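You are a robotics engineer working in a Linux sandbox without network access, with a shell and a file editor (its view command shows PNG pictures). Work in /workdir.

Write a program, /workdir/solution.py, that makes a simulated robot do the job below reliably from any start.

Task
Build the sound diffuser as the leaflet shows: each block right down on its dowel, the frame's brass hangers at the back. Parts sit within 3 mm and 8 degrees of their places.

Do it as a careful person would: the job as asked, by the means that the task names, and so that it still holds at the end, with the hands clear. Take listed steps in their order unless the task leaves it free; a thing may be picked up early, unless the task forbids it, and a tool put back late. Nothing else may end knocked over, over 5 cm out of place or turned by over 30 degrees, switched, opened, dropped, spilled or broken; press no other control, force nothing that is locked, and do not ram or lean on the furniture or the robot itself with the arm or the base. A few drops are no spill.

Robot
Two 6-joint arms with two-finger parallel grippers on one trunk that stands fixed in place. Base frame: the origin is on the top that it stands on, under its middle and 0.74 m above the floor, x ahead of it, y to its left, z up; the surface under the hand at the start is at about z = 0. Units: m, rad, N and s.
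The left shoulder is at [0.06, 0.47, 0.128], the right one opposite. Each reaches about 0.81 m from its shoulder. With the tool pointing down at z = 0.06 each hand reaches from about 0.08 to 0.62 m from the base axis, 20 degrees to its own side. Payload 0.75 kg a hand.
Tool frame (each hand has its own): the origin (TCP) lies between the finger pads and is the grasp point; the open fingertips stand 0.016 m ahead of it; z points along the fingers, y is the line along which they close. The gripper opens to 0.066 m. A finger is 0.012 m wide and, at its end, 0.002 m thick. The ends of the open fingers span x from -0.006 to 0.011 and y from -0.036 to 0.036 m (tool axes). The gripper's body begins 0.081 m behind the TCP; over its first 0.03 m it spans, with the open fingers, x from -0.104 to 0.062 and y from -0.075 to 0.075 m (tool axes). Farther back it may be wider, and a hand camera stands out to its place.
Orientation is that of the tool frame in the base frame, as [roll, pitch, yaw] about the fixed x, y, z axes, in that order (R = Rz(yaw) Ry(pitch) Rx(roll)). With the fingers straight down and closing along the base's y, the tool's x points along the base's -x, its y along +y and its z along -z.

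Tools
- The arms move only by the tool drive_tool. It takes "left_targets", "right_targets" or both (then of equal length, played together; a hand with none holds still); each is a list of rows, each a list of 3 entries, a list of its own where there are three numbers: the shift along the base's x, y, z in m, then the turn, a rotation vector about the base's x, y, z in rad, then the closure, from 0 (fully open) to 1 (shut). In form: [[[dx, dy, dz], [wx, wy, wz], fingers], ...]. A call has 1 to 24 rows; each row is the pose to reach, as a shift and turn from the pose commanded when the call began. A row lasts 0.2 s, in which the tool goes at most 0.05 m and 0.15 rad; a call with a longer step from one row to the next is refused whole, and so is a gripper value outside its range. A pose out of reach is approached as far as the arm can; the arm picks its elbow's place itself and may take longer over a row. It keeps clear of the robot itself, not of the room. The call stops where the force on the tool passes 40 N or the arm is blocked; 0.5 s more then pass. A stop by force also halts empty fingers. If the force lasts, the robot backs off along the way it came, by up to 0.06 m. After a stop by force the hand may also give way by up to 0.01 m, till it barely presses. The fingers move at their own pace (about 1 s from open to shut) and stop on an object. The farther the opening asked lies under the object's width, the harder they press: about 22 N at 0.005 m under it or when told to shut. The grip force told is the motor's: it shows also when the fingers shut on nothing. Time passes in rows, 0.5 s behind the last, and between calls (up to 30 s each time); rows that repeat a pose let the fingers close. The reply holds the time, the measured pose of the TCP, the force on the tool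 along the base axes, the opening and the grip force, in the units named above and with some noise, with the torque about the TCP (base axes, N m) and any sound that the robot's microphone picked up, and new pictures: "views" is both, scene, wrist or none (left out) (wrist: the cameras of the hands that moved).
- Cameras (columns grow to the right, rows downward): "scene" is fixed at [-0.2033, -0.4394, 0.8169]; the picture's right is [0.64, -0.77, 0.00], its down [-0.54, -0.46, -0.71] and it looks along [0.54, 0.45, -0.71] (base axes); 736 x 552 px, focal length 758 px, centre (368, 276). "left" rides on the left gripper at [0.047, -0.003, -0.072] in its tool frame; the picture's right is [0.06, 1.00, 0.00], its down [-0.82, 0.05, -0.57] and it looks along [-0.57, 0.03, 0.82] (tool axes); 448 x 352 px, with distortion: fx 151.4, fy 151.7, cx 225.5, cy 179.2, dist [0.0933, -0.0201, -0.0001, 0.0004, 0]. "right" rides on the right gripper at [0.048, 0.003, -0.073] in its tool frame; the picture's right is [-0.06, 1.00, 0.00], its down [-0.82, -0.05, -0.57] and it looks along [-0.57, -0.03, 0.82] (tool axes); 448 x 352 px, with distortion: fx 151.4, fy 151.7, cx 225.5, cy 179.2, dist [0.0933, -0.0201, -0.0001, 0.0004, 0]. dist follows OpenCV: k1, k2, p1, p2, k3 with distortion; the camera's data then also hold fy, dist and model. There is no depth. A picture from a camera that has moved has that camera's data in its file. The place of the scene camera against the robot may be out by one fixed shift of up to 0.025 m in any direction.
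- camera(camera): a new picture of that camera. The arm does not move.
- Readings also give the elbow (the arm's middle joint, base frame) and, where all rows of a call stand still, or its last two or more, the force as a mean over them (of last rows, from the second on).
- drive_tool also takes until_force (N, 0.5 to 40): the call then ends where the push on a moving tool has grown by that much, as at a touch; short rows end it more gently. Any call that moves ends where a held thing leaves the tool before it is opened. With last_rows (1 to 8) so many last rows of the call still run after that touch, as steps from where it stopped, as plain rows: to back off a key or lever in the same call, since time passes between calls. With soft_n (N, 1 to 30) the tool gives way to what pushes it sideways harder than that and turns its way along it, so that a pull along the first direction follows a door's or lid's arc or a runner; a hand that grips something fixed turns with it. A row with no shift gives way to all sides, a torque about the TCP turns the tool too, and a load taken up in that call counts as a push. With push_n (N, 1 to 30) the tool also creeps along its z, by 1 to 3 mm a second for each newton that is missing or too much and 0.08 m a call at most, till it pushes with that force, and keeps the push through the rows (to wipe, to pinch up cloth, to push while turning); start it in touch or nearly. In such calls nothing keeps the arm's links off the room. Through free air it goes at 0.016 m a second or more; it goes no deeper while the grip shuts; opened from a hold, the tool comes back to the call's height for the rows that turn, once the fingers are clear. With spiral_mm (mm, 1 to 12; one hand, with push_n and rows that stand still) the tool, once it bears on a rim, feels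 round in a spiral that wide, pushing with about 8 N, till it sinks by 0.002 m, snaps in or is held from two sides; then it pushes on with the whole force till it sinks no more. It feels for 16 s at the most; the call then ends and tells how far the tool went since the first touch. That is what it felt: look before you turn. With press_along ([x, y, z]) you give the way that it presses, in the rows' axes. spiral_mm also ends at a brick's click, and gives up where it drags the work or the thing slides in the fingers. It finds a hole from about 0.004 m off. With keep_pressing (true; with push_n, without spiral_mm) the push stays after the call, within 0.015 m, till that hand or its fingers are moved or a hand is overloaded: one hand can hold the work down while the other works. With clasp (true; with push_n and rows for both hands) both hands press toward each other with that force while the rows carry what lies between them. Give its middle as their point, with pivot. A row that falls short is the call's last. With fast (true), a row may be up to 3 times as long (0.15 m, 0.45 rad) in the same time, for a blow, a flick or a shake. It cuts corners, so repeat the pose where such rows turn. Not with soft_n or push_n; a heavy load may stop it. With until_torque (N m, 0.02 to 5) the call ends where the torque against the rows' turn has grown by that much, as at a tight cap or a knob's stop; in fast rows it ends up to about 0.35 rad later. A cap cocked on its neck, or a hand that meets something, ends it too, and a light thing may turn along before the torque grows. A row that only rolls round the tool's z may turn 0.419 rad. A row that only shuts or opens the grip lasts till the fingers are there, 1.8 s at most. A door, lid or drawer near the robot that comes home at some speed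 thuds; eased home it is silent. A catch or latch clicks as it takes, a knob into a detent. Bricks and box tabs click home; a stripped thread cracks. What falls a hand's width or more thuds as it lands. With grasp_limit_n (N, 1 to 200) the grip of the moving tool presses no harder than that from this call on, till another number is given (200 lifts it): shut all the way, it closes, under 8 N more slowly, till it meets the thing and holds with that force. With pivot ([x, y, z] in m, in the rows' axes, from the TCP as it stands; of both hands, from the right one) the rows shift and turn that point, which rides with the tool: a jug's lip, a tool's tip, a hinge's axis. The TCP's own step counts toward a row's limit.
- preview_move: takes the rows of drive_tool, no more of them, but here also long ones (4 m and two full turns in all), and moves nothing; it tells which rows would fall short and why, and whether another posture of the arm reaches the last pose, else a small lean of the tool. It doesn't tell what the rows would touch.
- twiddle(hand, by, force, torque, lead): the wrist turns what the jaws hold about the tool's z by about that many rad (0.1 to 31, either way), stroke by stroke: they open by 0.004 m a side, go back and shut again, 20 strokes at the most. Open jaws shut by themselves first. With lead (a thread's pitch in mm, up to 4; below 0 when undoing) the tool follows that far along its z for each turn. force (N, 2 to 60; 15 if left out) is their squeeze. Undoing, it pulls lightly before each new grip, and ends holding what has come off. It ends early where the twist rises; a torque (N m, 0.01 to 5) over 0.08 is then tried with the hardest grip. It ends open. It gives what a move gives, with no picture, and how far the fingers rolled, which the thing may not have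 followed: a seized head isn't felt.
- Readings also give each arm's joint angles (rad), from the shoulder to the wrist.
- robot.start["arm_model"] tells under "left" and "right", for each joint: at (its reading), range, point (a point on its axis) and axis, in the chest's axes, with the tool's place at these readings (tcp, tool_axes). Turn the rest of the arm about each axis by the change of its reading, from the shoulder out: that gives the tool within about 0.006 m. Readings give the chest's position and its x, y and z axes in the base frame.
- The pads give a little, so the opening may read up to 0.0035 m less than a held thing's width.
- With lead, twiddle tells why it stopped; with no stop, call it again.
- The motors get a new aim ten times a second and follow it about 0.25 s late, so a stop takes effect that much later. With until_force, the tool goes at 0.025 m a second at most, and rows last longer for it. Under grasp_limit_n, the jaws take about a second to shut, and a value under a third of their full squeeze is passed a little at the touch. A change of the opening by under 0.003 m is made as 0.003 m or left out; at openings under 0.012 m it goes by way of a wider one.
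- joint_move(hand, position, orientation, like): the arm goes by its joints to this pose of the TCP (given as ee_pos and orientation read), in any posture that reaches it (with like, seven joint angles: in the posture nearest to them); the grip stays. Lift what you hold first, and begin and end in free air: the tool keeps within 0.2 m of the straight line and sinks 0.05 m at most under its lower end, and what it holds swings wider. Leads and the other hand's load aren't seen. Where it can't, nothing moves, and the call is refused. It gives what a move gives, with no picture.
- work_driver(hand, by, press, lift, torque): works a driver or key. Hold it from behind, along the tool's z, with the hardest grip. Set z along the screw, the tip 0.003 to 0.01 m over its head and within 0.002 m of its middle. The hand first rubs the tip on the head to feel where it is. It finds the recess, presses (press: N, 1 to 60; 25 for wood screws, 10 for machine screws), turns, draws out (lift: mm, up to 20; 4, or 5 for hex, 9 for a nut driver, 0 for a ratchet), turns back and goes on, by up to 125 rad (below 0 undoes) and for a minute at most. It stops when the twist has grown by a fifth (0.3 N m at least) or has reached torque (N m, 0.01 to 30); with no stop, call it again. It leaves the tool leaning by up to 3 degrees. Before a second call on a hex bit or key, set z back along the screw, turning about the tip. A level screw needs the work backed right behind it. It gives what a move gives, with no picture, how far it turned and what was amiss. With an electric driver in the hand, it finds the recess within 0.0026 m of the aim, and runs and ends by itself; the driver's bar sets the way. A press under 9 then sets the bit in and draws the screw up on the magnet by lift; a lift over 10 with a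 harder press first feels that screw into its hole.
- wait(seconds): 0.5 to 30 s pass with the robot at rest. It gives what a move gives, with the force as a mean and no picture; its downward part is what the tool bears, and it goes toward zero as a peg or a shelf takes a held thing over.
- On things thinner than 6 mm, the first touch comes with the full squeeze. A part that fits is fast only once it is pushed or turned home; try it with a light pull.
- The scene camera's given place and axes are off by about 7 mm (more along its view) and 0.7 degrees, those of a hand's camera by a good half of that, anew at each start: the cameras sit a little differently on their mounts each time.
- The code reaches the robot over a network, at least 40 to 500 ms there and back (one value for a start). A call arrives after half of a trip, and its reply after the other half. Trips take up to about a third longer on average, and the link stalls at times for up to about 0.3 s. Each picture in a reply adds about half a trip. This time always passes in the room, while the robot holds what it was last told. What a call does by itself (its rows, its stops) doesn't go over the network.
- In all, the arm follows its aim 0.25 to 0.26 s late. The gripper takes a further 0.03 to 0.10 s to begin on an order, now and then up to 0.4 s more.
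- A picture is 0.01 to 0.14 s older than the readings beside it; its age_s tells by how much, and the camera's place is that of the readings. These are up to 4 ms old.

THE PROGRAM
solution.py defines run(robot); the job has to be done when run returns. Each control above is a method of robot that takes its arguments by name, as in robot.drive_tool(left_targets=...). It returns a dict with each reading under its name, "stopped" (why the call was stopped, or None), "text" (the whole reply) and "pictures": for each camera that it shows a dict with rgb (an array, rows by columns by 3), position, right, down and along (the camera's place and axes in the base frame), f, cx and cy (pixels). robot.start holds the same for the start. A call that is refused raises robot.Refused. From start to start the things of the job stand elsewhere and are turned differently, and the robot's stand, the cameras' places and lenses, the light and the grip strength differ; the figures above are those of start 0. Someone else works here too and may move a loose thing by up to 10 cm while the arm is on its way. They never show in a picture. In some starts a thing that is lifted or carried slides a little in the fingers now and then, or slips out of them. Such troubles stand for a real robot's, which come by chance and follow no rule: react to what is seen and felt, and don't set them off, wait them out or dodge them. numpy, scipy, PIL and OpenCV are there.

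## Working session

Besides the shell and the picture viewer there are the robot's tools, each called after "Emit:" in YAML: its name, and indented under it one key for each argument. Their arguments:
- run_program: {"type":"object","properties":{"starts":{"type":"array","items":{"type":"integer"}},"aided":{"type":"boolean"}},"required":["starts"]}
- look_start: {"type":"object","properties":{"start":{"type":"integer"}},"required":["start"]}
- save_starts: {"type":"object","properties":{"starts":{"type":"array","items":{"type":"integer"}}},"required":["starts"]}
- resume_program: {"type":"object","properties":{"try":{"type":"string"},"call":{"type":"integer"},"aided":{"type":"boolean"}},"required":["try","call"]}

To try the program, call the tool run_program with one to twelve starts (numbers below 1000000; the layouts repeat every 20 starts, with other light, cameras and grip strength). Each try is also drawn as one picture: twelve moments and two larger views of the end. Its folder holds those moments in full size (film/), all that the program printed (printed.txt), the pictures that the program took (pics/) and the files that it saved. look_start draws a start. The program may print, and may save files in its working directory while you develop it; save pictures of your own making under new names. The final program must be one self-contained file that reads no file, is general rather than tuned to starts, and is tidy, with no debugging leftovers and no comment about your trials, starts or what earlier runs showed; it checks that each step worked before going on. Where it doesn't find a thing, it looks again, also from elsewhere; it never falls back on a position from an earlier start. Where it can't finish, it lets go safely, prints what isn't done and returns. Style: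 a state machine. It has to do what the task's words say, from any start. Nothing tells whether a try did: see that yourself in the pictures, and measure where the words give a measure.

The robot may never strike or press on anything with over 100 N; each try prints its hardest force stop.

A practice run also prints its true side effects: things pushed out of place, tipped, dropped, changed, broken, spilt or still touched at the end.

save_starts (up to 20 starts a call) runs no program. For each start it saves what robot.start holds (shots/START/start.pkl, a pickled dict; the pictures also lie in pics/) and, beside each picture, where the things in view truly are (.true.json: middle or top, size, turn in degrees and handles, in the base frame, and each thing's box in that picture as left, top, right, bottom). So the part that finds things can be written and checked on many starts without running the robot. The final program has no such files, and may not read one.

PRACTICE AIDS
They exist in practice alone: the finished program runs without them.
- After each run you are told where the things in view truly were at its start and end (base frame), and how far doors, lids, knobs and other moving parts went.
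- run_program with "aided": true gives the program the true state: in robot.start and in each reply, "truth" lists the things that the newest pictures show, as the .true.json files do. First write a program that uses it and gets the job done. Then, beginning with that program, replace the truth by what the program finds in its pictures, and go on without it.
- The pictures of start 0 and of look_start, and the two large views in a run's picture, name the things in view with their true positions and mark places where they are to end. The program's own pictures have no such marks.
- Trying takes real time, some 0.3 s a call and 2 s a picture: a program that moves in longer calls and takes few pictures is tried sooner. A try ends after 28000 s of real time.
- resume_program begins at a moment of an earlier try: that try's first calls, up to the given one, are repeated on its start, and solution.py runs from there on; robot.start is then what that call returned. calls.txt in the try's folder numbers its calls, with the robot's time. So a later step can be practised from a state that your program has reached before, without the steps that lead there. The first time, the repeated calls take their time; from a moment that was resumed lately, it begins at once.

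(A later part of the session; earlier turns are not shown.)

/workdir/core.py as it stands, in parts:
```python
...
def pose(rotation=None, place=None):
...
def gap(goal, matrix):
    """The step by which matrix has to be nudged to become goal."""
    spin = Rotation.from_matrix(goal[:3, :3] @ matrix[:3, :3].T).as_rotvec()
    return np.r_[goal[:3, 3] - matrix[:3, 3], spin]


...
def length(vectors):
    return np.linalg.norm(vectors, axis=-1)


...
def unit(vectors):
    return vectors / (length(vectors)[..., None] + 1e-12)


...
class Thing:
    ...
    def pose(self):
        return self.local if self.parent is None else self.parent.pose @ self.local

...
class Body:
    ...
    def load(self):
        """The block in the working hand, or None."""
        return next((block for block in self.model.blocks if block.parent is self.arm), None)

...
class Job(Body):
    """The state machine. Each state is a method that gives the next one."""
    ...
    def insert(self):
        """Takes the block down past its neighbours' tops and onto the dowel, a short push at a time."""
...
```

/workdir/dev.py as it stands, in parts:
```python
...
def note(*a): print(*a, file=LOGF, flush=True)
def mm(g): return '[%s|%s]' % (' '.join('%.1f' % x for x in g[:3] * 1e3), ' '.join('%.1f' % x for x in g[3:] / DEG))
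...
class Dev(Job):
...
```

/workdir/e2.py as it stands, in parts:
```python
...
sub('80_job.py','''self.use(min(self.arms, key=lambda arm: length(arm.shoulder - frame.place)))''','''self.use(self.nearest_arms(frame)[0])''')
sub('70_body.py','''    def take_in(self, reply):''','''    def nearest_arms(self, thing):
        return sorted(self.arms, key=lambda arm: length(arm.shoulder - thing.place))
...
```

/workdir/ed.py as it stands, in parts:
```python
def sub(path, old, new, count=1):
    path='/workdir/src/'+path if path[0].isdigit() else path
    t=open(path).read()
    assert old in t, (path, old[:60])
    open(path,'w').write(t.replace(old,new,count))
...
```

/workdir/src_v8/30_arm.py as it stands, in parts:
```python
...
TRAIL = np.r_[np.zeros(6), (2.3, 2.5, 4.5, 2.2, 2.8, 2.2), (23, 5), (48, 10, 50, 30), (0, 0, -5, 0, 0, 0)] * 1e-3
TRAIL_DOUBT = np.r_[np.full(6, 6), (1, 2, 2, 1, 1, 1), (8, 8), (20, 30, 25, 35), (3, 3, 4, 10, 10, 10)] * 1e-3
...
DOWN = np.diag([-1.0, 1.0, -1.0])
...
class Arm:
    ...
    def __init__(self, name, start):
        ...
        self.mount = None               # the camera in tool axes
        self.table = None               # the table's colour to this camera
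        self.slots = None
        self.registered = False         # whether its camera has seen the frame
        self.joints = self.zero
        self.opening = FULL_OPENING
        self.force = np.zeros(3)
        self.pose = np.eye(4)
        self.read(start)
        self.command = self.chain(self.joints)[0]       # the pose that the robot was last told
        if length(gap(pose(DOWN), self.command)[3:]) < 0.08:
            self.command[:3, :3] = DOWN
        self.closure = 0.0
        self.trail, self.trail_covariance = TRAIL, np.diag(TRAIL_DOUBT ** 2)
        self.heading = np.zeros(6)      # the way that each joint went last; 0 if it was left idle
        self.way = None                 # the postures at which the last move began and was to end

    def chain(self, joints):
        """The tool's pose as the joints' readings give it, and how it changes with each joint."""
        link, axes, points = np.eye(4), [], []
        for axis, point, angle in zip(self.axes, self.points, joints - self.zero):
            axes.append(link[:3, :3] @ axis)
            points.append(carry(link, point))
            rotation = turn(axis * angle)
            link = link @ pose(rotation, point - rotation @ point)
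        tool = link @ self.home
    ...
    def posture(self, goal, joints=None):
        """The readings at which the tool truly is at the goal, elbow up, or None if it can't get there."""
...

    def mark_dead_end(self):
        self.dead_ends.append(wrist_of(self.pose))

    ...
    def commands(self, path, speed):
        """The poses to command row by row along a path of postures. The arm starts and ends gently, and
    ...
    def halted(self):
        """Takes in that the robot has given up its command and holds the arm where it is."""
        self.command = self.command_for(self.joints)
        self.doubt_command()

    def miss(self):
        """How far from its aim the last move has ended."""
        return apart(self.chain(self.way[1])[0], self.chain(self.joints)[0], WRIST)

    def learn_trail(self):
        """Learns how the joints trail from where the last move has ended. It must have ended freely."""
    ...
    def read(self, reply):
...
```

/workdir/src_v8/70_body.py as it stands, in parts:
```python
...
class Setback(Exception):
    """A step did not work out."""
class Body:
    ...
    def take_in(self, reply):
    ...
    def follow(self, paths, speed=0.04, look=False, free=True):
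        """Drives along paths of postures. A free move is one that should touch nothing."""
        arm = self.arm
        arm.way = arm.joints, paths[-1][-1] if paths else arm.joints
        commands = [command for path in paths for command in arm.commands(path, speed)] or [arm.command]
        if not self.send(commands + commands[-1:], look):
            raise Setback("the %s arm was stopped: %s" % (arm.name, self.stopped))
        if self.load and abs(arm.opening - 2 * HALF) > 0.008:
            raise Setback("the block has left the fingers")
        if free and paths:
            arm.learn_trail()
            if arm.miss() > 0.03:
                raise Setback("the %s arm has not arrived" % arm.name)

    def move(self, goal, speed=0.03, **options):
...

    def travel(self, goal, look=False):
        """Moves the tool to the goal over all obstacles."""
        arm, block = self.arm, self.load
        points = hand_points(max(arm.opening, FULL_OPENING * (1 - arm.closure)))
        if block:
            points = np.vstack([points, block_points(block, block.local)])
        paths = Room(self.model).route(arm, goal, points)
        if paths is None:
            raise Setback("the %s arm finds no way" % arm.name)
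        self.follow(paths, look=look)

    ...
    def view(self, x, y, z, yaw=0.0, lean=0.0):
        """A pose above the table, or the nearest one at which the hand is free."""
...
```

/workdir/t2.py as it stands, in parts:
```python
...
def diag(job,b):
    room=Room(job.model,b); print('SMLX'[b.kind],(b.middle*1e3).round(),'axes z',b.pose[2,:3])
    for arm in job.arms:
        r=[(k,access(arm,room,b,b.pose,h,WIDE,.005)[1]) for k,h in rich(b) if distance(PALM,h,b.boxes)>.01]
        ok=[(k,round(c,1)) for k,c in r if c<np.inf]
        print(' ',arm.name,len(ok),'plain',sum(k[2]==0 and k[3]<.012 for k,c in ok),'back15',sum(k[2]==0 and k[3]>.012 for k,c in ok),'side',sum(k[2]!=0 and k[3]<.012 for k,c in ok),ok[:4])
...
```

```bash
cd /workdir && grep -c -E "has not arrived|was stopped" runs/0[2-4]*/printed.txt | grep -v ":0" ; grep -h -E "has not arrived|was stopped" runs/0[2-4]*/printed.txt | cut -c1-150 | sort | uniq -c; sed -n 80,200p dev.py; cat cfg0.py cfg_lim1.py; cat src/00_head.py
```

```text
runs/020_start27/printed.txt:1
runs/021_start19/printed.txt:1
runs/022_start26/printed.txt:1
runs/024_start34/printed.txt:1
runs/026_start32/printed.txt:1
runs/026_start34/printed.txt:3
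runs/027_start38/printed.txt:1
runs/028_start36/printed.txt:6
runs/028_start41/printed.txt:1
runs/029_start40/printed.txt:1
runs/029_start41/printed.txt:2
runs/029_start46/printed.txt:3
runs/031_start47/printed.txt:1
runs/031_start50/printed.txt:1
runs/031_start53/printed.txt:1
runs/031_start56/printed.txt:1
runs/032_start1003/printed.txt:1
runs/032_start1005/printed.txt:1
runs/032_start1007/printed.txt:1
runs/032_start1010/printed.txt:1
runs/033_start1005/printed.txt:1
runs/034_start17/printed.txt:2
runs/035_start2013/printed.txt:1
runs/035_start2014/printed.txt:1
runs/035_start2016/printed.txt:2
runs/035_start2018/printed.txt:1
runs/035_start2025/printed.txt:1
runs/037_start31421/printed.txt:1
runs/037_start31463/printed.txt:1
runs/037_start31586/printed.txt:1
runs/037_start31613/printed.txt:2
runs/037_start31636/printed.txt:1
runs/038_start5000/printed.txt:2
runs/038_start5001/printed.txt:2
runs/039_start5014/printed.txt:1
runs/039_start5015/printed.txt:1
runs/039_start5016/printed.txt:4
runs/039_start5018/printed.txt:1
runs/042_start70116/printed.txt:3
runs/042_start70410/printed.txt:1
runs/042_start70812/printed.txt:2
runs/044_start2208/printed.txt:3
runs/044_start2213/printed.txt:4
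runs/045_start81104/printed.txt:1
runs/045_start82106/printed.txt:26
      3 Setback: the left arm has not arrived
     31 Setback: the left arm was stopped: out of reach
      3 Setback: the left arm was stopped: stopped in row 1 (left hand): the held thing left the tool; the commanded pose is now the measured one
      2 Setback: the left arm was stopped: stopped in row 12 (left hand): the held thing left the tool; the commanded pose is now the measured one
      1 Setback: the left arm was stopped: stopped in row 3 (left hand): the force on the tool passed its limit at 54 N (the readings are from after the stop)
      1 Setback: the left arm was stopped: stopped in row 3 (left hand): the held thing left the tool; the commanded pose is now the measured one
     13 Setback: the left arm was stopped: stopped in row 4 (left hand): the held thing left the tool; the commanded pose is now the measured one
      1 Setback: the left arm was stopped: stopped in row 5 (left hand): the force on the tool passed its limit at 52 N (the readings are from after the stop)
      1 Setback: the left arm was stopped: stopped in row 5 (left hand): the force on the tool passed its limit at 57 N (the readings are from after the stop)
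      4 Setback: the left arm was stopped: stopped in row 5 (left hand): the held thing left the tool; the commanded pose is now the measured one
      1 Setback: the left arm was stopped: stopped in row 6 (left hand): the force on the tool passed its limit at 41 N (the readings are from after the stop)
      2 Setback: the left arm was stopped: stopped in row 6 (left hand): the held thing left the tool; the commanded pose is now the measured one
      2 Setback: the left arm was stopped: stopped in row 7 (left hand): the held thing left the tool; the commanded pose is now the measured one
      2 Setback: the left arm was stopped: stopped in row 8 (left hand): the held thing left the tool; the commanded pose is now the measured one
      1 Setback: the left arm was stopped: stopped in row 9 (left hand): the held thing left the tool; the commanded pose is now the measured one
      1 Setback: the right arm has not arrived
      1 Setback: the right arm was stopped: out of reach
      2 Setback: the right arm was stopped: stopped in row 10 (right hand): the held thing left the tool; the commanded pose is now the measured one
      2 Setback: the right arm was stopped: stopped in row 11 (right hand): the held thing left the tool; the commanded pose is now the measured one
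     11 Setback: the right arm was stopped: stopped in row 4 (right hand): the held thing left the tool; the commanded pose is now the measured one
      2 Setback: the right arm was stopped: stopped in row 5 (right hand): the held thing left the tool; the commanded pose is now the measured one
      1 Setback: the right arm was stopped: stopped in row 6 (right hand): the force on the tool passed its limit at 40 N (the readings are from after the sto
      3 Setback: the right arm was stopped: stopped in row 6 (right hand): the force on the tool passed its limit at 44 N (the readings are from after the sto
      1 Setback: the right arm was stopped: stopped in row 6 (right hand): the held thing left the tool; the commanded pose is now the measured one
      3 Setback: the right arm was stopped: stopped in row 8 (right hand): the held thing left the tool; the commanded pose is now the measured one
      1 Setback: the right arm was stopped: stopped in row 9 (right hand): the held thing left the tool; the commanded pose is now the measured one
    def sample(s, found):
        pic = s.picture; eye = pic.camera[:3, 3]; raw = cv2.GaussianBlur(pic.rgb, (0, 0), 1) + 4
        for e in found:
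            if isinstance(e.thing, Block) and e.match() > .5:
                pts, nrm, _ = e.thing.marks()[1]; pts = carry(e.thing.pose, pts); nrm = nrm @ e.thing.pose[:3, :3].T
                px, ok = pic.project(pts); ok &= (pic.at(pic.covered, px) == 0) & (cast(s.model.things, eye, pts)[0] > .99) & ((unit(eye - pts) * nrm).sum(1) * .008 * 151 / length(eye - pts) > 2.5)
                r = np.log(pic.at(raw, px[ok]) / s.arm.table)
                COLS.append(np.c_[np.full(ok.sum(), e.thing.kind), nrm[ok, 2], r[:, 0] - r[:, 1], r[:, 2] - r[:, 1], np.exp(r[:, 1]), pic.at(pic.colours, px[ok], e.thing.kind)])
    def misfit(s, *a):
        g = super().misfit(*a); note('      misfit', mm(g), 'aim', np.round(np.array(a) * 1e3, 1)); return g
    def truth(s):
        T = s.robot.last.get('truth') or []
        fr = [t for t in T if 'frame' in t['name']]
        if not fr or s.block is None or s.block.local is None: return
        off = carry(s.frame.pose, np.array([0, .0129, 0])) - fr[0]['centre']; off[2] = 0
        c = [t for t in T if t['name'] == NAMES[s.block.kind] + ' block']
        if c:
            t = min(c, key=lambda t: length(s.block.middle - off - t['centre']))
            note('   truth', t['centre'], 'yaw', t['yaw'], 'tilt', t['tilt'], 'est-true', ((s.block.middle - off - t['centre']) * 1e3).round(1), 'frame', fr[0]['centre'], fr[0]['yaw'])
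def traced(name):
    def state(s):
        note('== %s call %d t %.0f real %.0f cpu %.0f' % (name, s.n(), s.robot.last['time_s'], time.time() - T0, time.process_time()))
        if s.save and name in ('choose', 'recover', 'search', 'bring'): pickle.dump((name, dump_state(s)), open('ck_%03d_%s.pkl' % (s.n(), name), 'wb'))
        if name == 'choose' and len(s.frame.seated) >= s.limit: return s.finish
        try:
            nxt = getattr(Job, name)(s)
        except Setback as e:
            note('   SETBACK', name, e); raise
        except Exception:
            note(traceback.format_exc()); raise
        if name == 'choose' and nxt.__name__ in ('approach', 'shove'):
            note('   plan', s.arm.name, NAMES[s.block.kind], (s.block.place * 1e3).round(), '->', s.cell or (s.spot[:3, 3] * 1e3).round(), 'lean %.0f' % ((np.pi - tilt_of(s.held)) / DEG), 'tip %.1f' % (1e3 * (s.block.length - carry(inverse(s.held), np.array([.01, 0, .0175]))[2])))
        elif name in ('survey', 'search'):
            note('   lost', len(s.model.lost), 'frame', s.frame.place * 1e3, yaw_of(s.frame.pose) / DEG, 'fixtures', [f.place * 1e3 for f in s.model.fixtures[3:]])
        elif name in ('grasp', 'press', 'release'): s.truth()
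        if name == 'press':
            note('   HOME', s.arm.name[0], s.block.kind, s.cell, 'tool-axes', (s.arm.pose[:3, :3].T @ gap(s.block.pose, s.goal())[:3] * 1e3).round(1), mm(gap(s.block.pose, s.goal())))
        if name == 'release' and s.cell:
            g = gap(s.block.pose, s.cell_pose(s.cell)); g[3:] = np.r_[np.cross(UP, s.block.pose[:3, 2])[:2], wrapped(yaw_of(s.block.pose) - yaw_of(s.frame.pose), np.pi / 2)]
            note('   SEATED', s.cell, mm(g))
        return nxt
    state.__name__ = name
    setattr(Dev, name, state)
for name in 'survey search choose approach grasp bring insert press set_down release recover inspect turn_frame lower_frame stow let_go finish shove'.split():
    if hasattr(Job, name): traced(name)
T0 = time.time(); COLS = []
RESUME = None
LIMIT = 99
JOB = Dev
def resume(tap, path):
    name, data = pickle.load(open(path, 'rb'))
    job = JOB.__new__(JOB); job.fruitless = job.fumbles = 0; job.inspected = False; job.robot = tap; job.picture = None; load_state(job, data)
    for a in job.arms:
        if hasattr(a, 'dead_ends'): a.dead_ends = [d for d in a.dead_ends if len(d) == 3]
        else: a.dead_ends = []; a.limits = a.limits + (0.1, -0.1); a.limits[3] = (-2.5, 2.5); a.limits[4, 0] = .14
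    tap.base = int(os.path.basename(path).split('_')[1])
    def once():
        del job.survey
        return getattr(job, name)
    job.survey = once
    return job
def run(robot):
    tap = Tap(robot); job = resume(tap, RESUME) if RESUME else JOB(tap); job.limit = LIMIT
    try:
        job.run()
    except Exception:
        note(traceback.format_exc()); print(traceback.format_exc()[-600:])
    finally:
        pickle.dump([tap.start] + tap.calls, open('calls.pkl', 'wb'))
        if COLS: np.save('cols.npy', np.vstack(COLS))
        print('seated', len(job.frame.seated), 'calls', len(tap.calls))

LIMIT = 2
PATIENCE = 3
"""Builds the sound diffuser: eighteen blocks go on the dowels of a frame, shortest first.

The arms' readings are only roughly true, so all fine work is done by sight. Each picture of a hand
camera is matched against the edges of the frame, the blocks and the fingers, and one Kalman filter
keeps the places of the things together with the errors of the arms and of the cameras' mounts.
"""
import contextlib
import itertools

import cv2
import numpy as np
from scipy.spatial.transform import Rotation

# The kinds of block in the order of the leaflet's steps, and its view from above (back row first).
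SHORT, MEDIUM, LONG, EXTRA = range(4)
NAMES = ("short", "medium", "long", "extra long")
LENGTHS = (0.030, 0.055, 0.080, 0.105)
LEAFLET = ((EXTRA, MEDIUM, LONG, SHORT, EXTRA, MEDIUM),
           (SHORT, LONG, EXTRA, MEDIUM, SHORT, LONG),
           (MEDIUM, EXTRA, SHORT, LONG, MEDIUM, SHORT))

# Colours: those of the four kinds (bare wood looks like a short block), then the frame's, then any.
WOOD, GREY, ANY = SHORT, 4, 5

# Sizes of the parts in m. The frame's x runs along its rows, its y towards the hangers.
HALF, BEVEL = 0.019, 0.00015
PITCH = 0.0391
FRAME_OUTER = np.array([0.1299, 0.0711])
FRAME_INNER = np.array([0.1180, 0.0593])
FLOOR_Z, RIM_Z = 0.015, 0.025
DOWEL, DOWEL_RADIUS = 0.016, 0.0038
TRAY_Z = 0.004

# The outline of a finger in tool axes, y counted from its pad: knuckle, both corners of the tip, root.
FINGER = np.array([[0.0174, 0.0212, -0.0277], [0.0087, 0.0002, 0.0179],
                   [-0.0011, -0.0002, 0.0169], [-0.0243, 0.0063, -0.0453]])
PAD = np.array([0.003, 0.0, 0.008])     # the middle of the pads' touch on a block
FULL_OPENING = 0.066

DEG = np.pi / 180
UP = np.array([0.0, 0.0, 1.0])


# ---------------------------------------------------------------- poses

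def turn(vector):
    """The rotation matrix of a rotation vector."""
    return cv2.Rodrigues(np.asarray(vector, float))[0]


def pose(rotation=None, place=None):
    matrix = np.eye(4)
    if rotation is not None:
        matrix[:3, :3] = rotation
    if place is not None:
        matrix[:3, 3] = place
    return matrix


def upright(x, y, z, yaw):
    return pose(turn(UP * yaw), (x, y, z))


def inverse(matrix):
    return pose(matrix[:3, :3].T, -matrix[:3, :3].T @ matrix[:3, 3])


def carry(matrix, points):
    return points @ matrix[:3, :3].T + matrix[:3, 3]


def nudged(matrix, step):
    """The pose shifted by step[:3] and turned about its own origin by step[3:]."""
    return pose(turn(step[3:]) @ matrix[:3, :3], matrix[:3, 3] + step[:3])


def shifted(matrix, shift):
    return pose(None, shift) @ matrix


def raised(matrix, height):
    return shifted(matrix, UP * height)


def gap(goal, matrix):
    """The step by which matrix has to be nudged to become goal."""
    spin = Rotation.from_matrix(goal[:3, :3] @ matrix[:3, :3].T).as_rotvec()
    return np.r_[goal[:3, 3] - matrix[:3, 3], spin]


def apart(first, second, lever):
    """How far two poses lie apart. A turn counts by what it moves the end of a lever."""
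    step = gap(first, second)
    return max(length(step[:3]), length(step[3:]) * lever)


def yaw_of(matrix):
    return np.arctan2(matrix[1, 0] - matrix[0, 1], matrix[0, 0] + matrix[1, 1])


def tilt_of(matrix):
    return np.arccos(np.clip(matrix[2, 2], -1, 1))


def wrapped(angle, period=2 * np.pi):
    return (angle + period / 2) % period - period / 2


def sunflower(count):
    """Level directions, of which each lies far from those just before it."""
    return turn(UP * 2.4 * count)[:, 0]


def length(vectors):
    return np.linalg.norm(vectors, axis=-1)


def pairs(items):
    return list(zip(items, items[1:]))


def unit(vectors):
    return vectors / (length(vectors)[..., None] + 1e-12)


def spread(shift, spin):
    """Six standard deviations of a pose from those of its place and of its turn."""
    return np.r_[np.broadcast_to(shift, 3), np.broadcast_to(spin, 3)]


def twist_map(axes, origin):
    """Maps a step in these axes and about this origin to a step in base axes about the base's origin."""
    matrix = np.zeros((6, 6))
    matrix[:3, :3] = matrix[3:, 3:] = axes
    matrix[:3, 3:] = np.cross(origin, axes.T).T
    return matrix
```

```bash
cd /workdir && grep -l "right arm has not arrived" runs/*/printed.txt; grep -l "force on the tool" runs/*/printed.txt; grep -c "out of reach" runs/*/printed.txt | grep -v ":0"; f=$(grep -l "right arm has not arrived" runs/*/printed.txt | tail -1); grep -n -B6 -A12 "has not arrived" $(dirname $f)/log.txt | cut -c1-200; grep -n -A8 "def read" src/40_filter.py; grep -n -B2 -A22 "class Model" src/40_filter.py
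```

```text
runs/044_start2213/printed.txt
runs/024_start34/printed.txt
runs/029_start46/printed.txt
runs/039_start5016/printed.txt
runs/026_start34/printed.txt:1
runs/028_start36/printed.txt:6
runs/044_start2213/printed.txt:2
runs/045_start82106/printed.txt:23
1195-   STOPPED 447 stopped in row 5 (right hand): the held thing left the tool; the commanded pose is now the measured one
1196-   DROP long 14 16 [ 298. -121.  195.]
1197-   447 t1195 r at [ 298 -121  195] err [68.0 -154.4 29.4|-0.5 8.0 69.9] F [ 1.2  1.4 -0.7] op 0.0
1198-   SETBACK bring dropped
1199-== recover call 447 t 1195 real 1827 cpu 321
1200-   448 t1200 r at [ 279 -156  268] err [67.4 -145.7 17.5|14.9 7.4 65.8] F [4.1 4.5 2.9] op 65.5
1201:   SETBACK recover the right arm has not arrived
1202-== recover call 448 t 1200 real 1832 cpu 321
1203-   STOPPED 450 out of reach
1204-   450 t1204 r at [ 360 -407  284] err [148.3 -396.7 34.4|-31.2 -12.5 -170.5] F [-4.7 -1.1 -2.7] op 65.5
1205-   SETBACK recover the right arm was stopped: out of reach
1206-== recover call 450 t 1204 real 1837 cpu 321
1207-   453 t1212 r at [212 -12 248] err [0.7 -2.1 -2.1|-0.1 0.4 0.7] F [-3.4 -7.6 -3.8] op 65.5
1208-   453 WATCH cam [1.3 1.4 -0.3|0.1 -0.1 -0.1] fr [1.9 1.5] 95 F89 x92 M99 l99 S97 M98 S95 M94 S100 M89 x98 S100 l98 M95 S95 g94 
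1209-== search call 453 t 1212 real 1848 cpu 323
1210-   454 t1216 r at [ 284 -138  241] err [2.1 1.5 1.7|0.1 -0.2 -0.2] F [4.  4.9 1.9] op 65.5
1211-   454 WATCH cam [-0.4 -0.1 -0.0|-0.0 -0.1 -0.0] fr [-0.  -0.1] 96 F93 M88 x76 M93 S97 M100 x84 S100 l95 M95 S97 g98 
1212-   454 WATCH cam [-0.1 0.0 -0.0|-0.0 -0.0 0.0] fr [-0. -0.] 96 F93 M88 x76 M93 S97 *l97 M100 x84 S100 l91 M95 S97 g98 
1213-   EXAMINE long [ 312. -139.   43.]
77:    def read(self, reply):
78-        """Takes the arms' new readings. The slack fades with the way that an arm has gone."""
79-        for arm in self.arms:
80-            before = arm.pose
81-            arm.read(reply)
82-            way = gap(arm.pose, before)
83-            kept = np.exp(-length(way[:3]) / 0.25 - length(way[3:]) / 2.0)
84-            slot = arm.slots[1]
85-            arm.slack = arm.slack * kept
14-
15-
16:class Model:
17-    """All that is known of the arms and the things, with one covariance of its errors."""
18-
19-    def __init__(self, arms):
20-        self.arms = arms
21-        self.frame = Frame()
22-        self.blocks = [Block(kind) for row in LEAFLET for kind in row]
23-        self.fixtures = [Fixture(pose(), box(0.05, 0.05, 0, 0.12), box(0.03, 0.03, 0, 0.3))] + [
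24-            Fixture(upright(*arm.shoulder[:2], 0, 0), box(0.1, 0.1, 0, 0.02), box(0.055, 0.055, 0, 0.17))
25-            for arm in arms]
26-        self.covariance = np.zeros((0, 0))
27-        for thing in [self.frame] + self.blocks:
28-            thing.slot = self.new_slot(np.zeros(6))
29-        for arm in arms:
30-            view = arm.mount[:3, 2]
31-            arm.slots = self.new_slot([0.025] * 6 + [0.02] * 3), self.new_slot(SLACK), self.new_slot(
32-                spread(0.003, 0.4 * DEG))
33-            shift = arm.slots[2][:3]
34-            self.covariance[np.ix_(shift, shift)] += np.outer(view, view) * 0.007 ** 2
35-
36-    @property
37-    def things(self):
38-        """The things whose place is known."""
```

```bash
cd /workdir && cat exp12.py; grep -n -B6 -A8 "out of reach" runs/044_start2213/log.txt | cut -c1-200 | head -60; grep -n -B10 -A6 "force on the tool" runs/039_start5016/log.txt | cut -c1-200 | head -80
```

```text
# drops blocks over the frame; with NUDGE a stray gets a nudge first
class Exp(Dev):
    rnd = None; dropped = (); drop = False; share = 0.6; nudged_once = True
    def bring(s):
        if s.rnd is None: s.rnd = np.random.default_rng(SEED + 1 + int(s.frame.place[0] * 1e4))
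        k = len(s.frame.seated)
        if k not in s.dropped and s.cell:
            s.dropped += (k,); s.drop = s.rnd.random() < s.share
        return Dev.bring(s)
    def choose(s):
        strays = [b for b in s.model.loose if s.in_frame(b) and tilt_of(b.pose) > .2]
        if NUDGE and strays and not s.nudged_once:
            s.nudged_once = True
            if s.plan_shove(strays[0], [sunflower(s.rnd.integers(99) + c) * .02 for c in range(8)]):
                note('== choose call %d t %.0f' % (s.n(), s.robot.last['time_s'])); note('   NUDGE', s.spot[:3, 3] - s.block.place); return s.shove
        return Dev.choose(s)
    def send(s, commands, look=False):
        if not s.drop: return super().send(commands, look)
        s.drop = False; arm = s.arm; s.nudged_once = False
        n = len(commands); over = [i for i, c in enumerate(commands) if (abs(carry(inverse(s.frame.pose), c[:3, 3])[:2]) < FRAME_OUTER).all()]
        k = min(n, (over[0] if over else n - 3) + s.rnd.integers(0, 3) + 2)
        rows = [arm.command]
        for c in commands[:k]:
            st = gap(c, rows[-1]); p = int(max(length(st[:3]) / 0.048, length(st[3:]) / 0.145)) + 1
            rows += [nudged(rows[-1], st * (i + 1) / p) for i in range(p)]
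        rows = rows[1:]
        for part, last in ((rows[:-20], False), (rows[-20:], True)):
            if not part: continue
            steps = [gap(r, arm.command) for r in part[:24]]
            s.take_in(s.robot.drive_tool(**{arm.name + '_targets': [[st[:3].tolist(), st[3:].tolist(), 1.0 if i < len(steps) - 3 or not last else 0.0] for i, st in enumerate(steps)]}))
            arm.command = nudged(arm.command, steps[-1])
        arm.closure = 0.0
        note('   DROP', NAMES[s.block.kind], k, n, (arm.pose[:3, 3] * 1e3).round())
        raise Setback('dropped')
JOB = Exp
SEED = 0
NUDGE = True
339-   plan left short [190. 349.  38.] -> [101. 109.  19.] lean 120 tip 9.2
340-== approach call 122 t 328 real 489 cpu 100
341-   123 t347 l at [177 342  92] err [-0.8 0.9 0.6|0.1 0.1 0.1] F [-0.6 -0.2  0.8] op 47.9
342-   123 WATCH cam [-0.0 2.0 0.2|0.5 -0.2 -0.2] fr [-0.1 -0. ] 77 F75 x89 m93 l93 *s98 x70 S79 l96 m96 g92 
343-      hole short [np.True_, None] False
344-== grasp call 123 t 347 real 501 cpu 101
345:   STOPPED 124 out of reach
346-   124 t348 l at [177 344  76] err [-0.7 1.4 8.0|0.5 0.1 0.0] F [-0.1 -0.8  2.6] op 47.9
347:   SETBACK grasp the left arm was stopped: out of reach
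348-== recover call 124 t 348 real 502 cpu 101
349-   126 t351 l at [178 342 168] err [1.6 -0.9 -1.6|0.4 -0.3 0.1] F [ 0.5 -0.6 -3.5] op 52.1 C
350-   127 t354 l at [258 151 246] err [1.4 0.9 -3.3|-0.2 -0.2 0.2] F [-2.3  3.8 -3.7] op 52.1
351-   127 WATCH cam [-0.2 -1.2 -0.0|0.2 -0.1 -0.1] fr [ 0.2 -0.4] 81 F76 x76 m92 l94 *s83 x81 S77 l95 x70 m92 S100 l64 m86 x98 S93 l92 s98 g96 
352-== search call 127 t 354 real 511 cpu 103
353-   lost 0 frame [247.03 130.48  -0.72] -100.22610850806238 fixtures [array([506.12, 160.68, -22.5 ]), array([200., 790.,   0.]), array([ 200. , -649.8,    0. ])]
354-== choose call 127 t 354 real 511 cpu 103
355-   plan left short [190. 349.  38.] -> [ 75. 200.  19.] lean 140 tip 15.3
--
1197-   447 t1195 r at [ 298 -121  195] err [68.0 -154.4 29.4|-0.5 8.0 69.9] F [ 1.2  1.4 -0.7] op 0.0
1198-   SETBACK bring dropped
1199-== recover call 447 t 1195 real 1827 cpu 321
1200-   448 t1200 r at [ 279 -156  268] err [67.4 -145.7 17.5|14.9 7.4 65.8] F [4.1 4.5 2.9] op 65.5
1201-   SETBACK recover the right arm has not arrived
1202-== recover call 448 t 1200 real 1832 cpu 321
1203:   STOPPED 450 out of reach
1204-   450 t1204 r at [ 360 -407  284] err [148.3 -396.7 34.4|-31.2 -12.5 -170.5] F [-4.7 -1.1 -2.7] op 65.5
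1205:   SETBACK recover the right arm was stopped: out of reach
1206-== recover call 450 t 1204 real 1837 cpu 321
1207-   453 t1212 r at [212 -12 248] err [0.7 -2.1 -2.1|-0.1 0.4 0.7] F [-3.4 -7.6 -3.8] op 65.5
1208-   453 WATCH cam [1.3 1.4 -0.3|0.1 -0.1 -0.1] fr [1.9 1.5] 95 F89 x92 M99 l99 S97 M98 S95 M94 S100 M89 x98 S100 l98 M95 S95 g94 
1209-== search call 453 t 1212 real 1848 cpu 323
1210-   454 t1216 r at [ 284 -138  241] err [2.1 1.5 1.7|0.1 -0.2 -0.2] F [4.  4.9 1.9] op 65.5
1211-   454 WATCH cam [-0.4 -0.1 -0.0|-0.0 -0.1 -0.0] fr [-0.  -0.1] 96 F93 M88 x76 M93 S97 M100 x84 S100 l95 M95 S97 g98 
1212-   454 WATCH cam [-0.1 0.0 -0.0|-0.0 -0.0 0.0] fr [-0. -0.] 96 F93 M88 x76 M93 S97 *l97 M100 x84 S100 l91 M95 S97 g98 
1213-   EXAMINE long [ 312. -139.   43.]grep: runs/039_start5016/log.txt: No such file or directory
```

```bash
cd /workdir && cat > t_joint.py <<'EOF'
import pickle, numpy as np, glob, re
np.set_printoptions(suppress=True, linewidth=200, precision=3)
for f in sorted(glob.glob('runs/04[245]*/calls.pkl')):
    c=pickle.load(open(f,'rb'))
    J=np.array([r[2][h+'_joint angles'] for r in c[1:] for h in ('left','right') if h+'_joint angles' in r[2]])
    print(f, 'elbow min %.2f'%J[:,3].min(), 'q4 max %.2f'%abs(J[:,4]).max(), 'q5 min %.2f max %.2f'%(J[:,5].min(),J[:,5].max()))
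EOF
timeout 550 python3 t_joint.py
```

```text
runs/042_start70116/calls.pkl elbow min 0.80 q4 max 0.53 q5 min 0.48 max 1.86
runs/042_start70214/calls.pkl elbow min 0.80 q4 max 0.52 q5 min 0.72 max 1.89
runs/042_start70305/calls.pkl elbow min 0.73 q4 max 0.59 q5 min 0.63 max 1.85
runs/042_start70410/calls.pkl elbow min 0.75 q4 max 1.25 q5 min 0.61 max 1.93
runs/042_start70506/calls.pkl elbow min 0.84 q4 max 0.50 q5 min 0.61 max 1.84
runs/042_start70613/calls.pkl elbow min 0.71 q4 max 0.50 q5 min 0.70 max 1.99
runs/042_start70700/calls.pkl elbow min 0.77 q4 max 0.52 q5 min 0.63 max 1.87
runs/042_start70812/calls.pkl elbow min 0.78 q4 max 0.62 q5 min 0.67 max 1.86
runs/042_start70903/calls.pkl elbow min 0.76 q4 max 0.65 q5 min 0.67 max 1.85
runs/042_start71018/calls.pkl elbow min 0.77 q4 max 0.71 q5 min 0.60 max 1.84
runs/042_start71109/calls.pkl elbow min 0.74 q4 max 0.53 q5 min 0.68 max 1.87
runs/042_start71201/calls.pkl elbow min 0.79 q4 max 0.61 q5 min 0.63 max 1.86
runs/044_start2201/calls.pkl elbow min 0.77 q4 max 1.81 q5 min 0.33 max 1.89
runs/044_start2204/calls.pkl elbow min 0.75 q4 max 2.15 q5 min 0.27 max 2.09
runs/044_start2208/calls.pkl elbow min 0.77 q4 max 1.67 q5 min 0.37 max 1.96
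runs/044_start2213/calls.pkl elbow min 0.76 q4 max 2.22 q5 min 0.38 max 2.12
runs/045_start81002/calls.pkl elbow min 0.69 q4 max 0.62 q5 min 0.61 max 1.87
runs/045_start81104/calls.pkl elbow min 0.80 q4 max 0.51 q5 min 0.69 max 1.86
runs/045_start81207/calls.pkl elbow min 0.81 q4 max 0.68 q5 min 0.66 max 1.85
runs/045_start81310/calls.pkl elbow min 0.72 q4 max 0.76 q5 min 0.65 max 1.87
runs/045_start81411/calls.pkl elbow min 0.75 q4 max 0.48 q5 min 0.61 max 1.88
runs/045_start81515/calls.pkl elbow min 0.79 q4 max 0.50 q5 min 0.51 max 1.86
runs/045_start81617/calls.pkl elbow min 0.63 q4 max 0.61 q5 min 0.68 max 1.88
runs/045_start81719/calls.pkl elbow min 0.78 q4 max 0.54 q5 min 0.62 max 1.87
runs/045_start81816/calls.pkl elbow min 0.77 q4 max 0.49 q5 min 0.65 max 1.87
runs/045_start81910/calls.pkl elbow min 0.71 q4 max 0.61 q5 min 0.66 max 1.87
runs/045_start82008/calls.pkl elbow min 0.75 q4 max 0.48 q5 min 0.66 max 1.86
runs/045_start82106/calls.pkl elbow min 0.02 q4 max 0.02 q5 min 1.94 max 2.21
```

```bash
cd /workdir && cat > e_unkink.py <<'EOF'
from ed import *
sub('30_arm.py', '''        self.read(start)
        self.command = self.chain(self.joints)[0]       # the pose that the robot was last told
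        if length(gap(pose(DOWN), self.command)[3:]) < 0.08:
            self.command[:3, :3] = DOWN
        self.closure = 0.0
        self.trail, self.trail_covariance = TRAIL, np.diag(TRAIL_DOUBT ** 2)
        self.heading = np.zeros(6)      # the way that each joint went last; 0 if it was left idle
        self.way = None                 # the postures at which the last move began and was to end
''', '''        self.closure = 0.0
        self.read(start)
        tool = self.chain(self.joints)[0]
        self.begin_at(pose(DOWN, tool[:3, 3]) if length(gap(pose(DOWN), tool)[3:]) < 0.08 else tool)

    def begin_at(self, command):
        """Begins afresh to keep track of how the arm follows its commands."""
        self.command = command          # the pose that the robot was last told
        self.trail, self.trail_covariance = TRAIL, np.diag(TRAIL_DOUBT ** 2)
        self.heading = np.zeros(6)      # the way that each joint went last; 0 if it was left idle
        self.way = None                 # the postures at which the last move began and was to end
        self.arrived = True             # whether the last free move ended near its aim
''')
sub('30_arm.py', '''    def mark_dead_end(self):''', '''    def kinked(self):
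        """Whether the elbow is about straight or bent the wrong way, or the wrist has flipped over."""
        return self.joints[2] < 0.5 or abs(self.joints[3]) > 2.6 or self.joints[4] < 0.05

    def mark_dead_end(self):''')
sub('70_body.py', '''            arm.learn_trail()
            if arm.miss() > 0.03:
                raise Setback("the %s arm has not arrived" % arm.name)
''', '''            arm.arrived = arm.miss() < 0.03
            if not arm.arrived:
                raise Setback("the %s arm has not arrived" % arm.name)
            arm.learn_trail()
''')
sub('70_body.py', '''    def travel(self, goal, look=False):
        """Moves the tool to the goal over all obstacles."""
        arm, block = self.arm, self.load
''', '''    def regain_posture(self):
        """Takes the arm by its joints to a sound posture close by. Its hand must be in free air."""
        arm = self.arm
        x, y, z = arm.pose[:3, 3] + 0.03 * unit(arm.shoulder - arm.pose[:3, 3])
        joints = arm.posture(self.view(x, y, max(z, 0.25)))
        tool = arm.chain(joints)[0]
        self.take_in(self.robot.joint_move(
            hand=arm.name, position=tool[:3, 3].tolist(), like=np.insert(joints, 2, 0).tolist(),
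            orientation=Rotation.from_matrix(tool[:3, :3]).as_euler("xyz").tolist()))
        arm.begin_at(tool)
        if self.stopped:
            arm.halted()
        if arm.kinked():
            raise Setback("the %s arm stays in an awkward posture" % arm.name)

    def travel(self, goal, look=False):
        """Moves the tool to the goal over all obstacles."""
        arm, block = self.arm, self.load
        if arm.pose[2, 3] > 0.15 and (arm.kinked() or not arm.arrived):
            self.regain_posture()
''')
EOF
python3 e_unkink.py && sed -n '/def read(self, reply)/,/def refresh/p' src/30_arm.py | head -5 && cat >> dev.py <<'EOF'
def _regain(s):
    a = s.arm; note('   REGAIN', a.name, a.joints, (a.pose[:3, 3] * 1e3).round())
    try: Job.regain_posture(s)
    finally: note('   REGAINED', a.joints, (a.pose[:3, 3] * 1e3).round(), 'off', mm(gap(a.chain(a.joints)[0], a.command)), s.robot.last.get('text', '')[-300:])
Dev.regain_posture = _regain
EOF
sed -i 's/        if hasattr(a, .dead_ends.): a.dead_ends/        a.arrived = True\n&/' dev.py && grep -n "a.arrived" dev.py && cat > cfg_lim1.py <<'EOF'

LIMIT = 1
EOF
python3 build.py dev.py cfg_lim1.py && python3 -c "import solution"
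```

```text
    def read(self, reply):
        told = pose(Rotation.from_euler("xyz", reply[self.name + "_orientation"]).as_matrix(),
                    reply[self.name + "_ee_pos"])
        coarse = np.array(reply[self.name + "_joint angles"])[JOINTS]
        tool, jacobian = self.chain(coarse)
133:        a.arrived = True
```

Emit:
run_program:
  starts: [82106,34]
  aided: true

```text
start 82106: the program ran to its end; ended at 67 s after 51 calls; force stops 0; side effects: none; picture: runs/046_start82106/film.png
truly, at the start (base frame, m): diffuser frame middle [0.201, 0.014, 0.016], turned -84.0 degrees; extra long block middle [0.294, 0.369, 0.057], turned 80.0 degrees; extra long block middle [0.312, -0.198, 0.057], turned 57.0 degrees; extra long block middle [0.301, 0.283, 0.057], turned -89.0 degrees; long block middle [0.302, -0.27, 0.044], turned -95.0 degrees; long block middle [0.297, 0.212, 0.044], turned -97.0 degrees; extra long block middle [0.301, -0.338, 0.057], turned -92.0 degrees; medium block middle [0.234, 0.353, 0.032], turned -95.0 degrees; long block middle [0.231, -0.2, 0.044], turned -93.0 degrees; long block middle [0.23, 0.283, 0.044], turned -98.0 degrees; medium block middle [0.229, -0.272, 0.032], turned -95.0 degrees; medium block middle [0.229, 0.213, 0.032], turned -88.0 degrees; medium block middle [0.23, -0.34, 0.032], turned -87.0 degrees; medium block middle [0.161, 0.355, 0.032], turned -96.0 degrees; short block middle [0.161, -0.2, 0.019], turned -91.0 degrees; short block middle [0.159, 0.286, 0.019], turned -88.0 degrees
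truly, at the end (base frame, m): diffuser frame middle [0.201, 0.014, 0.016], turned -84.0 degrees; extra long block middle [0.294, 0.369, 0.057], turned 80.0 degrees; extra long block middle [0.312, -0.198, 0.057], turned 57.0 degrees; extra long block middle [0.301, 0.283, 0.057], turned -89.0 degrees; long block middle [0.302, -0.27, 0.044], turned -95.0 degrees; long block middle [0.297, 0.212, 0.044], turned -97.0 degrees; extra long block middle [0.301, -0.338, 0.057], turned -92.0 degrees; medium block middle [0.234, 0.353, 0.032], turned -95.0 degrees; long block middle [0.231, -0.2, 0.044], turned -93.0 degrees; long block middle [0.23, 0.283, 0.044], turned -98.0 degrees; medium block middle [0.229, -0.272, 0.032], turned -95.0 degrees; medium block middle [0.229, 0.213, 0.032], turned -88.0 degrees; medium block middle [0.23, -0.34, 0.032], turned -87.0 degrees; medium block middle [0.161, 0.355, 0.032], turned -96.0 degrees; short block middle [0.161, -0.2, 0.019], turned -91.0 degrees; short block middle [0.159, 0.286, 0.019], turned -88.0 degrees
Setback: the left arm stays in an awkward posture
Setback: the left arm stays in an awkward posture
Setback: the left arm stays in an awkward posture
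Setback: the left arm stays in an awkward posture
Setback: the left arm stays in an awkward posture
Setback: the left arm stays in an awkward posture
Setback: the left arm stays in an awkward posture
Setback: the left arm stays in an awkward posture
Setback: the left arm stays in an awkward posture
Setback: the left arm stays in an awkward posture
Setback: the left arm stays in an awkward posture
Setback: the left arm stays in an awkward posture
Setback: the left arm stays in an awkward posture
Setback: the left arm stays in an awkward posture
Setback: the left arm stays in an awkward posture
Setback: the left arm stays in an awkward posture
Setback: the left arm stays in an awkward posture
Setback: the left arm stays in an awkward posture
Setback: the left arm stays in an awkward posture
Setback: the left arm stays in an awkward posture
Setback: the left arm stays in an awkward posture
Setback: the left arm stays in an awkward posture
Setback: the left arm stays in an awkward posture
Setback: the left arm stays in an awkward posture
Setback: the left arm stays in an awkward posture
Setback: the left arm stays in an awkward posture
Not done: the frame does not lie with its hangers at the back.
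Not done: 5 of the short blocks.
Not done: 5 of the medium blocks.
Not done: 4 of the long blocks.
Not done: 4 of the extra long blocks.
The diffuser has not passed the last look.
seated 0 calls 51

start 34: the program ran to its end; ended at 101 s after 32 calls; force stops 0; side effects: none; picture: runs/046_start34/film.png
truly, at the start (base frame, m): diffuser frame middle [0.28, 0.06, 0.016], turned -90.0 degrees; extra long block middle [0.348, 0.405, 0.057], turned -87.0 degrees; extra long block middle [0.352, -0.142, 0.057], turned -99.0 degrees; extra long block middle [0.35, 0.336, 0.057], turned -85.0 degrees; long block middle [0.35, -0.211, 0.044], turned -99.0 degrees; long block middle [0.351, 0.265, 0.044], turned -92.0 degrees; extra long block middle [0.346, -0.28, 0.057], turned -95.0 degrees; medium block middle [0.277, 0.401, 0.032], turned -91.0 degrees; long block middle [0.283, -0.137, 0.044], turned -96.0 degrees; long block middle [0.279, 0.33, 0.044], turned -94.0 degrees; medium block middle [0.277, -0.209, 0.032], turned -99.0 degrees; medium block middle [0.283, 0.261, 0.032], turned -84.0 degrees; medium block middle [0.275, -0.278, 0.032], turned -90.0 degrees; medium block middle [0.205, 0.397, 0.032], turned -92.0 degrees; short block middle [0.214, -0.134, 0.019], turned -95.0 degrees; short block middle [0.208, 0.329, 0.019], turned -84.0 degrees
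truly, at the end (base frame, m): diffuser frame middle [0.28, 0.06, 0.016], turned -90.0 degrees; extra long block middle [0.348, 0.405, 0.057], turned -87.0 degrees; extra long block middle [0.352, -0.142, 0.057], turned -99.0 degrees; extra long block middle [0.35, 0.336, 0.057], turned -85.0 degrees; long block middle [0.35, -0.211, 0.044], turned -99.0 degrees; long block middle [0.351, 0.265, 0.044], turned -92.0 degrees; extra long block middle [0.346, -0.28, 0.057], turned -95.0 degrees; medium block middle [0.277, 0.401, 0.032], turned -91.0 degrees; long block middle [0.283, -0.137, 0.044], turned -96.0 degrees; long block middle [0.279, 0.33, 0.044], turned -94.0 degrees; medium block middle [0.277, -0.209, 0.032], turned -99.0 degrees; medium block middle [0.283, 0.261, 0.032], turned -84.0 degrees; medium block middle [0.275, -0.278, 0.032], turned -90.0 degrees; medium block middle [0.205, 0.397, 0.032], turned -92.0 degrees; short block middle [0.214, -0.134, 0.019], turned -95.0 degrees; short block middle [0.208, 0.329, 0.019], turned -84.0 degrees
Not done: 4 of the short blocks.
Not done: 5 of the medium blocks.
Not done: 4 of the long blocks.
Not done: 4 of the extra long blocks.
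The diffuser has not passed the last look.
seated 1 calls 32
```

```bash
cd /workdir && head -40 runs/046_start82106/log.txt | cut -c1-330; echo; head -30 runs/046_start34/log.txt | cut -c1-250
```

```text
== survey call 0 t 0 real 0 cpu 0
   REGAIN left [1.13 0.88 0.19 0.   2.08 1.12] [288. -10. 214.]
   REGAINED [1.13 0.92 0.03 0.   2.21 1.13] [278.   4. 238.] off [17.6 -28.3 -12.2|0.9 0.5 -0.2] .9, 0.1]
right_torque: [0.09, -0.05, 0.03]
right_opening: 0.0661
right_grasp_force: 0.1
right_joint angles: [0.237, -0.234, 0.0, 1.447, 0.002, 1.943, 0.234]
right_elbow: [0.049, -0.4731, 0.4341]
chest position: [-0.0002, 0.0001, 0.1281]
chest axes: [[1.0, 0.0, 0.0], [0.0, 1.0, 0.0], [0.0, 0.0, 1.0]]
   SETBACK survey the left arm stays in an awkward posture
== recover call 1 t 2 real 2 cpu 0
== survey call 2 t 3 real 3 cpu 0
   REGAIN left [1.13 0.92 0.03 0.   2.21 1.13] [278.   4. 238.]
   REGAINED [1.13 0.92 0.03 0.   2.21 1.13] [278.   4. 238.] off [12.4 -41.5 -12.0|0.9 0.5 -0.2] 4, -0.6]
right_torque: [0.05, -0.04, 0.02]
right_opening: 0.0661
right_grasp_force: 0.2
right_joint angles: [0.237, -0.234, 0.0, 1.447, 0.002, 1.943, 0.234]
right_elbow: [0.049, -0.4731, 0.4341]
chest position: [-0.0002, 0.0001, 0.1281]
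chest axes: [[1.0, 0.0, 0.0], [0.0, 1.0, 0.0], [0.0, 0.0, 1.0]]
   SETBACK survey the left arm stays in an awkward posture
== recover call 3 t 4 real 5 cpu 0
== survey call 4 t 5 real 6 cpu 0
   REGAIN left [1.13 0.92 0.03 0.   2.21 1.13] [278.   4. 238.]
   REGAINED [1.13 0.92 0.03 0.   2.21 1.13] [278.   4. 238.] off [12.4 -41.6 -11.9|0.9 0.5 -0.2] -0.4, -0.9]
right_torque: [0.04, -0.03, 0.0]
right_opening: 0.0661
right_grasp_force: 0.0
right_joint angles: [0.237, -0.234, 0.0, 1.447, 0.0, 1.943, 0.234]
right_elbow: [0.049, -0.4731, 0.4341]
chest position: [-0.0002, 0.0001, 0.1281]
chest axes: [[1.0, 0.0, 0.0], [0.0, 1.0, 0.0], [0.0, 0.0, 1.0]]
   SETBACK survey the left arm stays in an awkward posture
== recover call 5 t 7 real 8 cpu 0
== survey call 6 t 8 real 10 cpu 0
   REGAIN left [1.13 0.92 0.03 0.   2.21 1.13] [278.   4. 238.]
   REGAINED [1.13 0.92 0.03 0.   2.21 1.13] [278.   4. 238.] off [13.0 -41.1 -11.7|0.9 0.5 -0.3] 0.2, -1.0]
right_torque: [0.06, -0.03, 0.02]

== survey call 0 t 0 real 0 cpu 0
   1 t2 r at [ 269 -419  250] err [-0.6 1.2 -0.2|0.2 -0.1 -0.0] F [3.3 1.5 0.8] op 65.9
   REGAIN left [ 0.99  0.82  0.35 -0.    2.    0.98] [353.  27. 210.]
   REGAINED [0.99 0.52 0.81 0.   1.85 0.99] [324.  64. 234.] off [3.0 -2.5 -15.8|1.4 1.1 -0.1] 0.6, 1.9]
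right_torque: [-0.01, -0.12, -0.03]
right_opening: 0.0659
right_grasp_force: 0.0
right_joint angles: [0.237, -0.473, 0.0, 1.953, 0.002, 1.662, 0.237]
right_elbow: [-0.021, -0.4901, 0.422]
chest position: [-0.0001, -0.0, 0.128]
chest axes: [[1.0, 0.0, 0.0], [0.0, 1.0, 0.0], [0.0, 0.0, 1.0]]
   3 t5 l at [290  92 245] err [0.0 1.6 -5.2|0.1 -0.1 -0.1] F [ 3.8 -7.1  3.4] op 65.9
   3 WATCH cam [0.1 -0.0 -0.0|-0.0 -0.0 0.0] fr [ 0.1 -0.1] 77 F76 g99 
   4 t9 l at [296  58 219] err [-0.5 -0.9 -0.6|0.0 0.2 0.2] F [-2.3  6.1 -2.6] op 65.9
   4 WATCH cam [0.4 -2.4 -0.7|-0.1 -0.2 0.8] fr [ 1.9 -2.1] 74 F73 g97 
   5 t11 l at [247  79 200] err [-0.3 -0.0 0.3|-0.2 -0.0 -0.1] F [ 1.9 -6.8  1.3] op 65.9
   5 WATCH cam [-0.5 0.8 -0.8|-0.1 0.1 -0.0] fr [-0.1  0.4] 80 F79 g97 
   6 t15 l at [267 109 202] err [-0.2 -0.5 1.6|-0.2 -0.5 0.4] F [ 2.3 -3.6  0.5] op 65.9
   6 WATCH cam [-0.1 -0.6 -0.3|0.2 0.4 0.4] fr [-0.3  0.5] 81 F80 g96 
   7 t18 l at [236 329 239] err [-0.5 -0.3 -0.9|-0.0 -0.0 -0.2] F [ 3.2 -2.5  2.4] op 65.9
   7 WATCH cam [0.7 -1.2 1.8|0.2 -0.2 0.3] fr [ 0.5 -0.4] 92 F91 g97 
   7 WATCH cam [-0.0 0.0 -0.1|0.0 -0.0 0.0] fr [0.1 0.1] 92 F91 x96 m87 l92 s100 x94 m94 s85 l94 m96 s52 g97 
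   8 t25 l at [211 313 180] err [-0.8 1.3 0.1|-0.0 -0.1 0.2] F [ 3.2 -1.6  1.1] op 65.9
   8 WATCH cam [-0.4 0.7 -0.6|-0.0 0.1 0.1] fr [-0.8  0.1] 88 F87 x95 m77 l92 s90 x95 m89 s71 l98 m86 g96 s41 
   9 t27 l at [213 257 178] err [-2.1 -0.4 -1.5|0.2 0.3 -0.1] F [-1.9  2.5 -1.7] op 65.9
   9 WATCH cam [-0.2 0.5 0.3|0.0 0.1 -0.0] fr [-0.4  0.2] 85 F85 x96 m97 l95 s83 m97 s96 l74 m95 g95 
   10 t30 l at [416 378 179] err [-0.4 -0.6 -0.5|0.1 0.0 -0.0] F [-3.7  2.3 -2.6] op 65.9
   10 WATCH cam [0.2 -0.8 -0.9|-0.1 -0.1 -0.1] fr [-0.6 -0.6] 0 x88 l94 x97 g98 s21 
   11 t33 l at [298 290 242] err [1.7 0.5 1.3|-0.3 -0.0 -0.2] F [ 3.7 -2.4  1.5] op 65.9
   11 WATCH cam [-0.0 0.0 1.0|0.2 -0.1 0.2] fr [1.  0.7] 90 F89 x93 m94 l91 s100 x82 m100 s100 l97 m99 g96 
```

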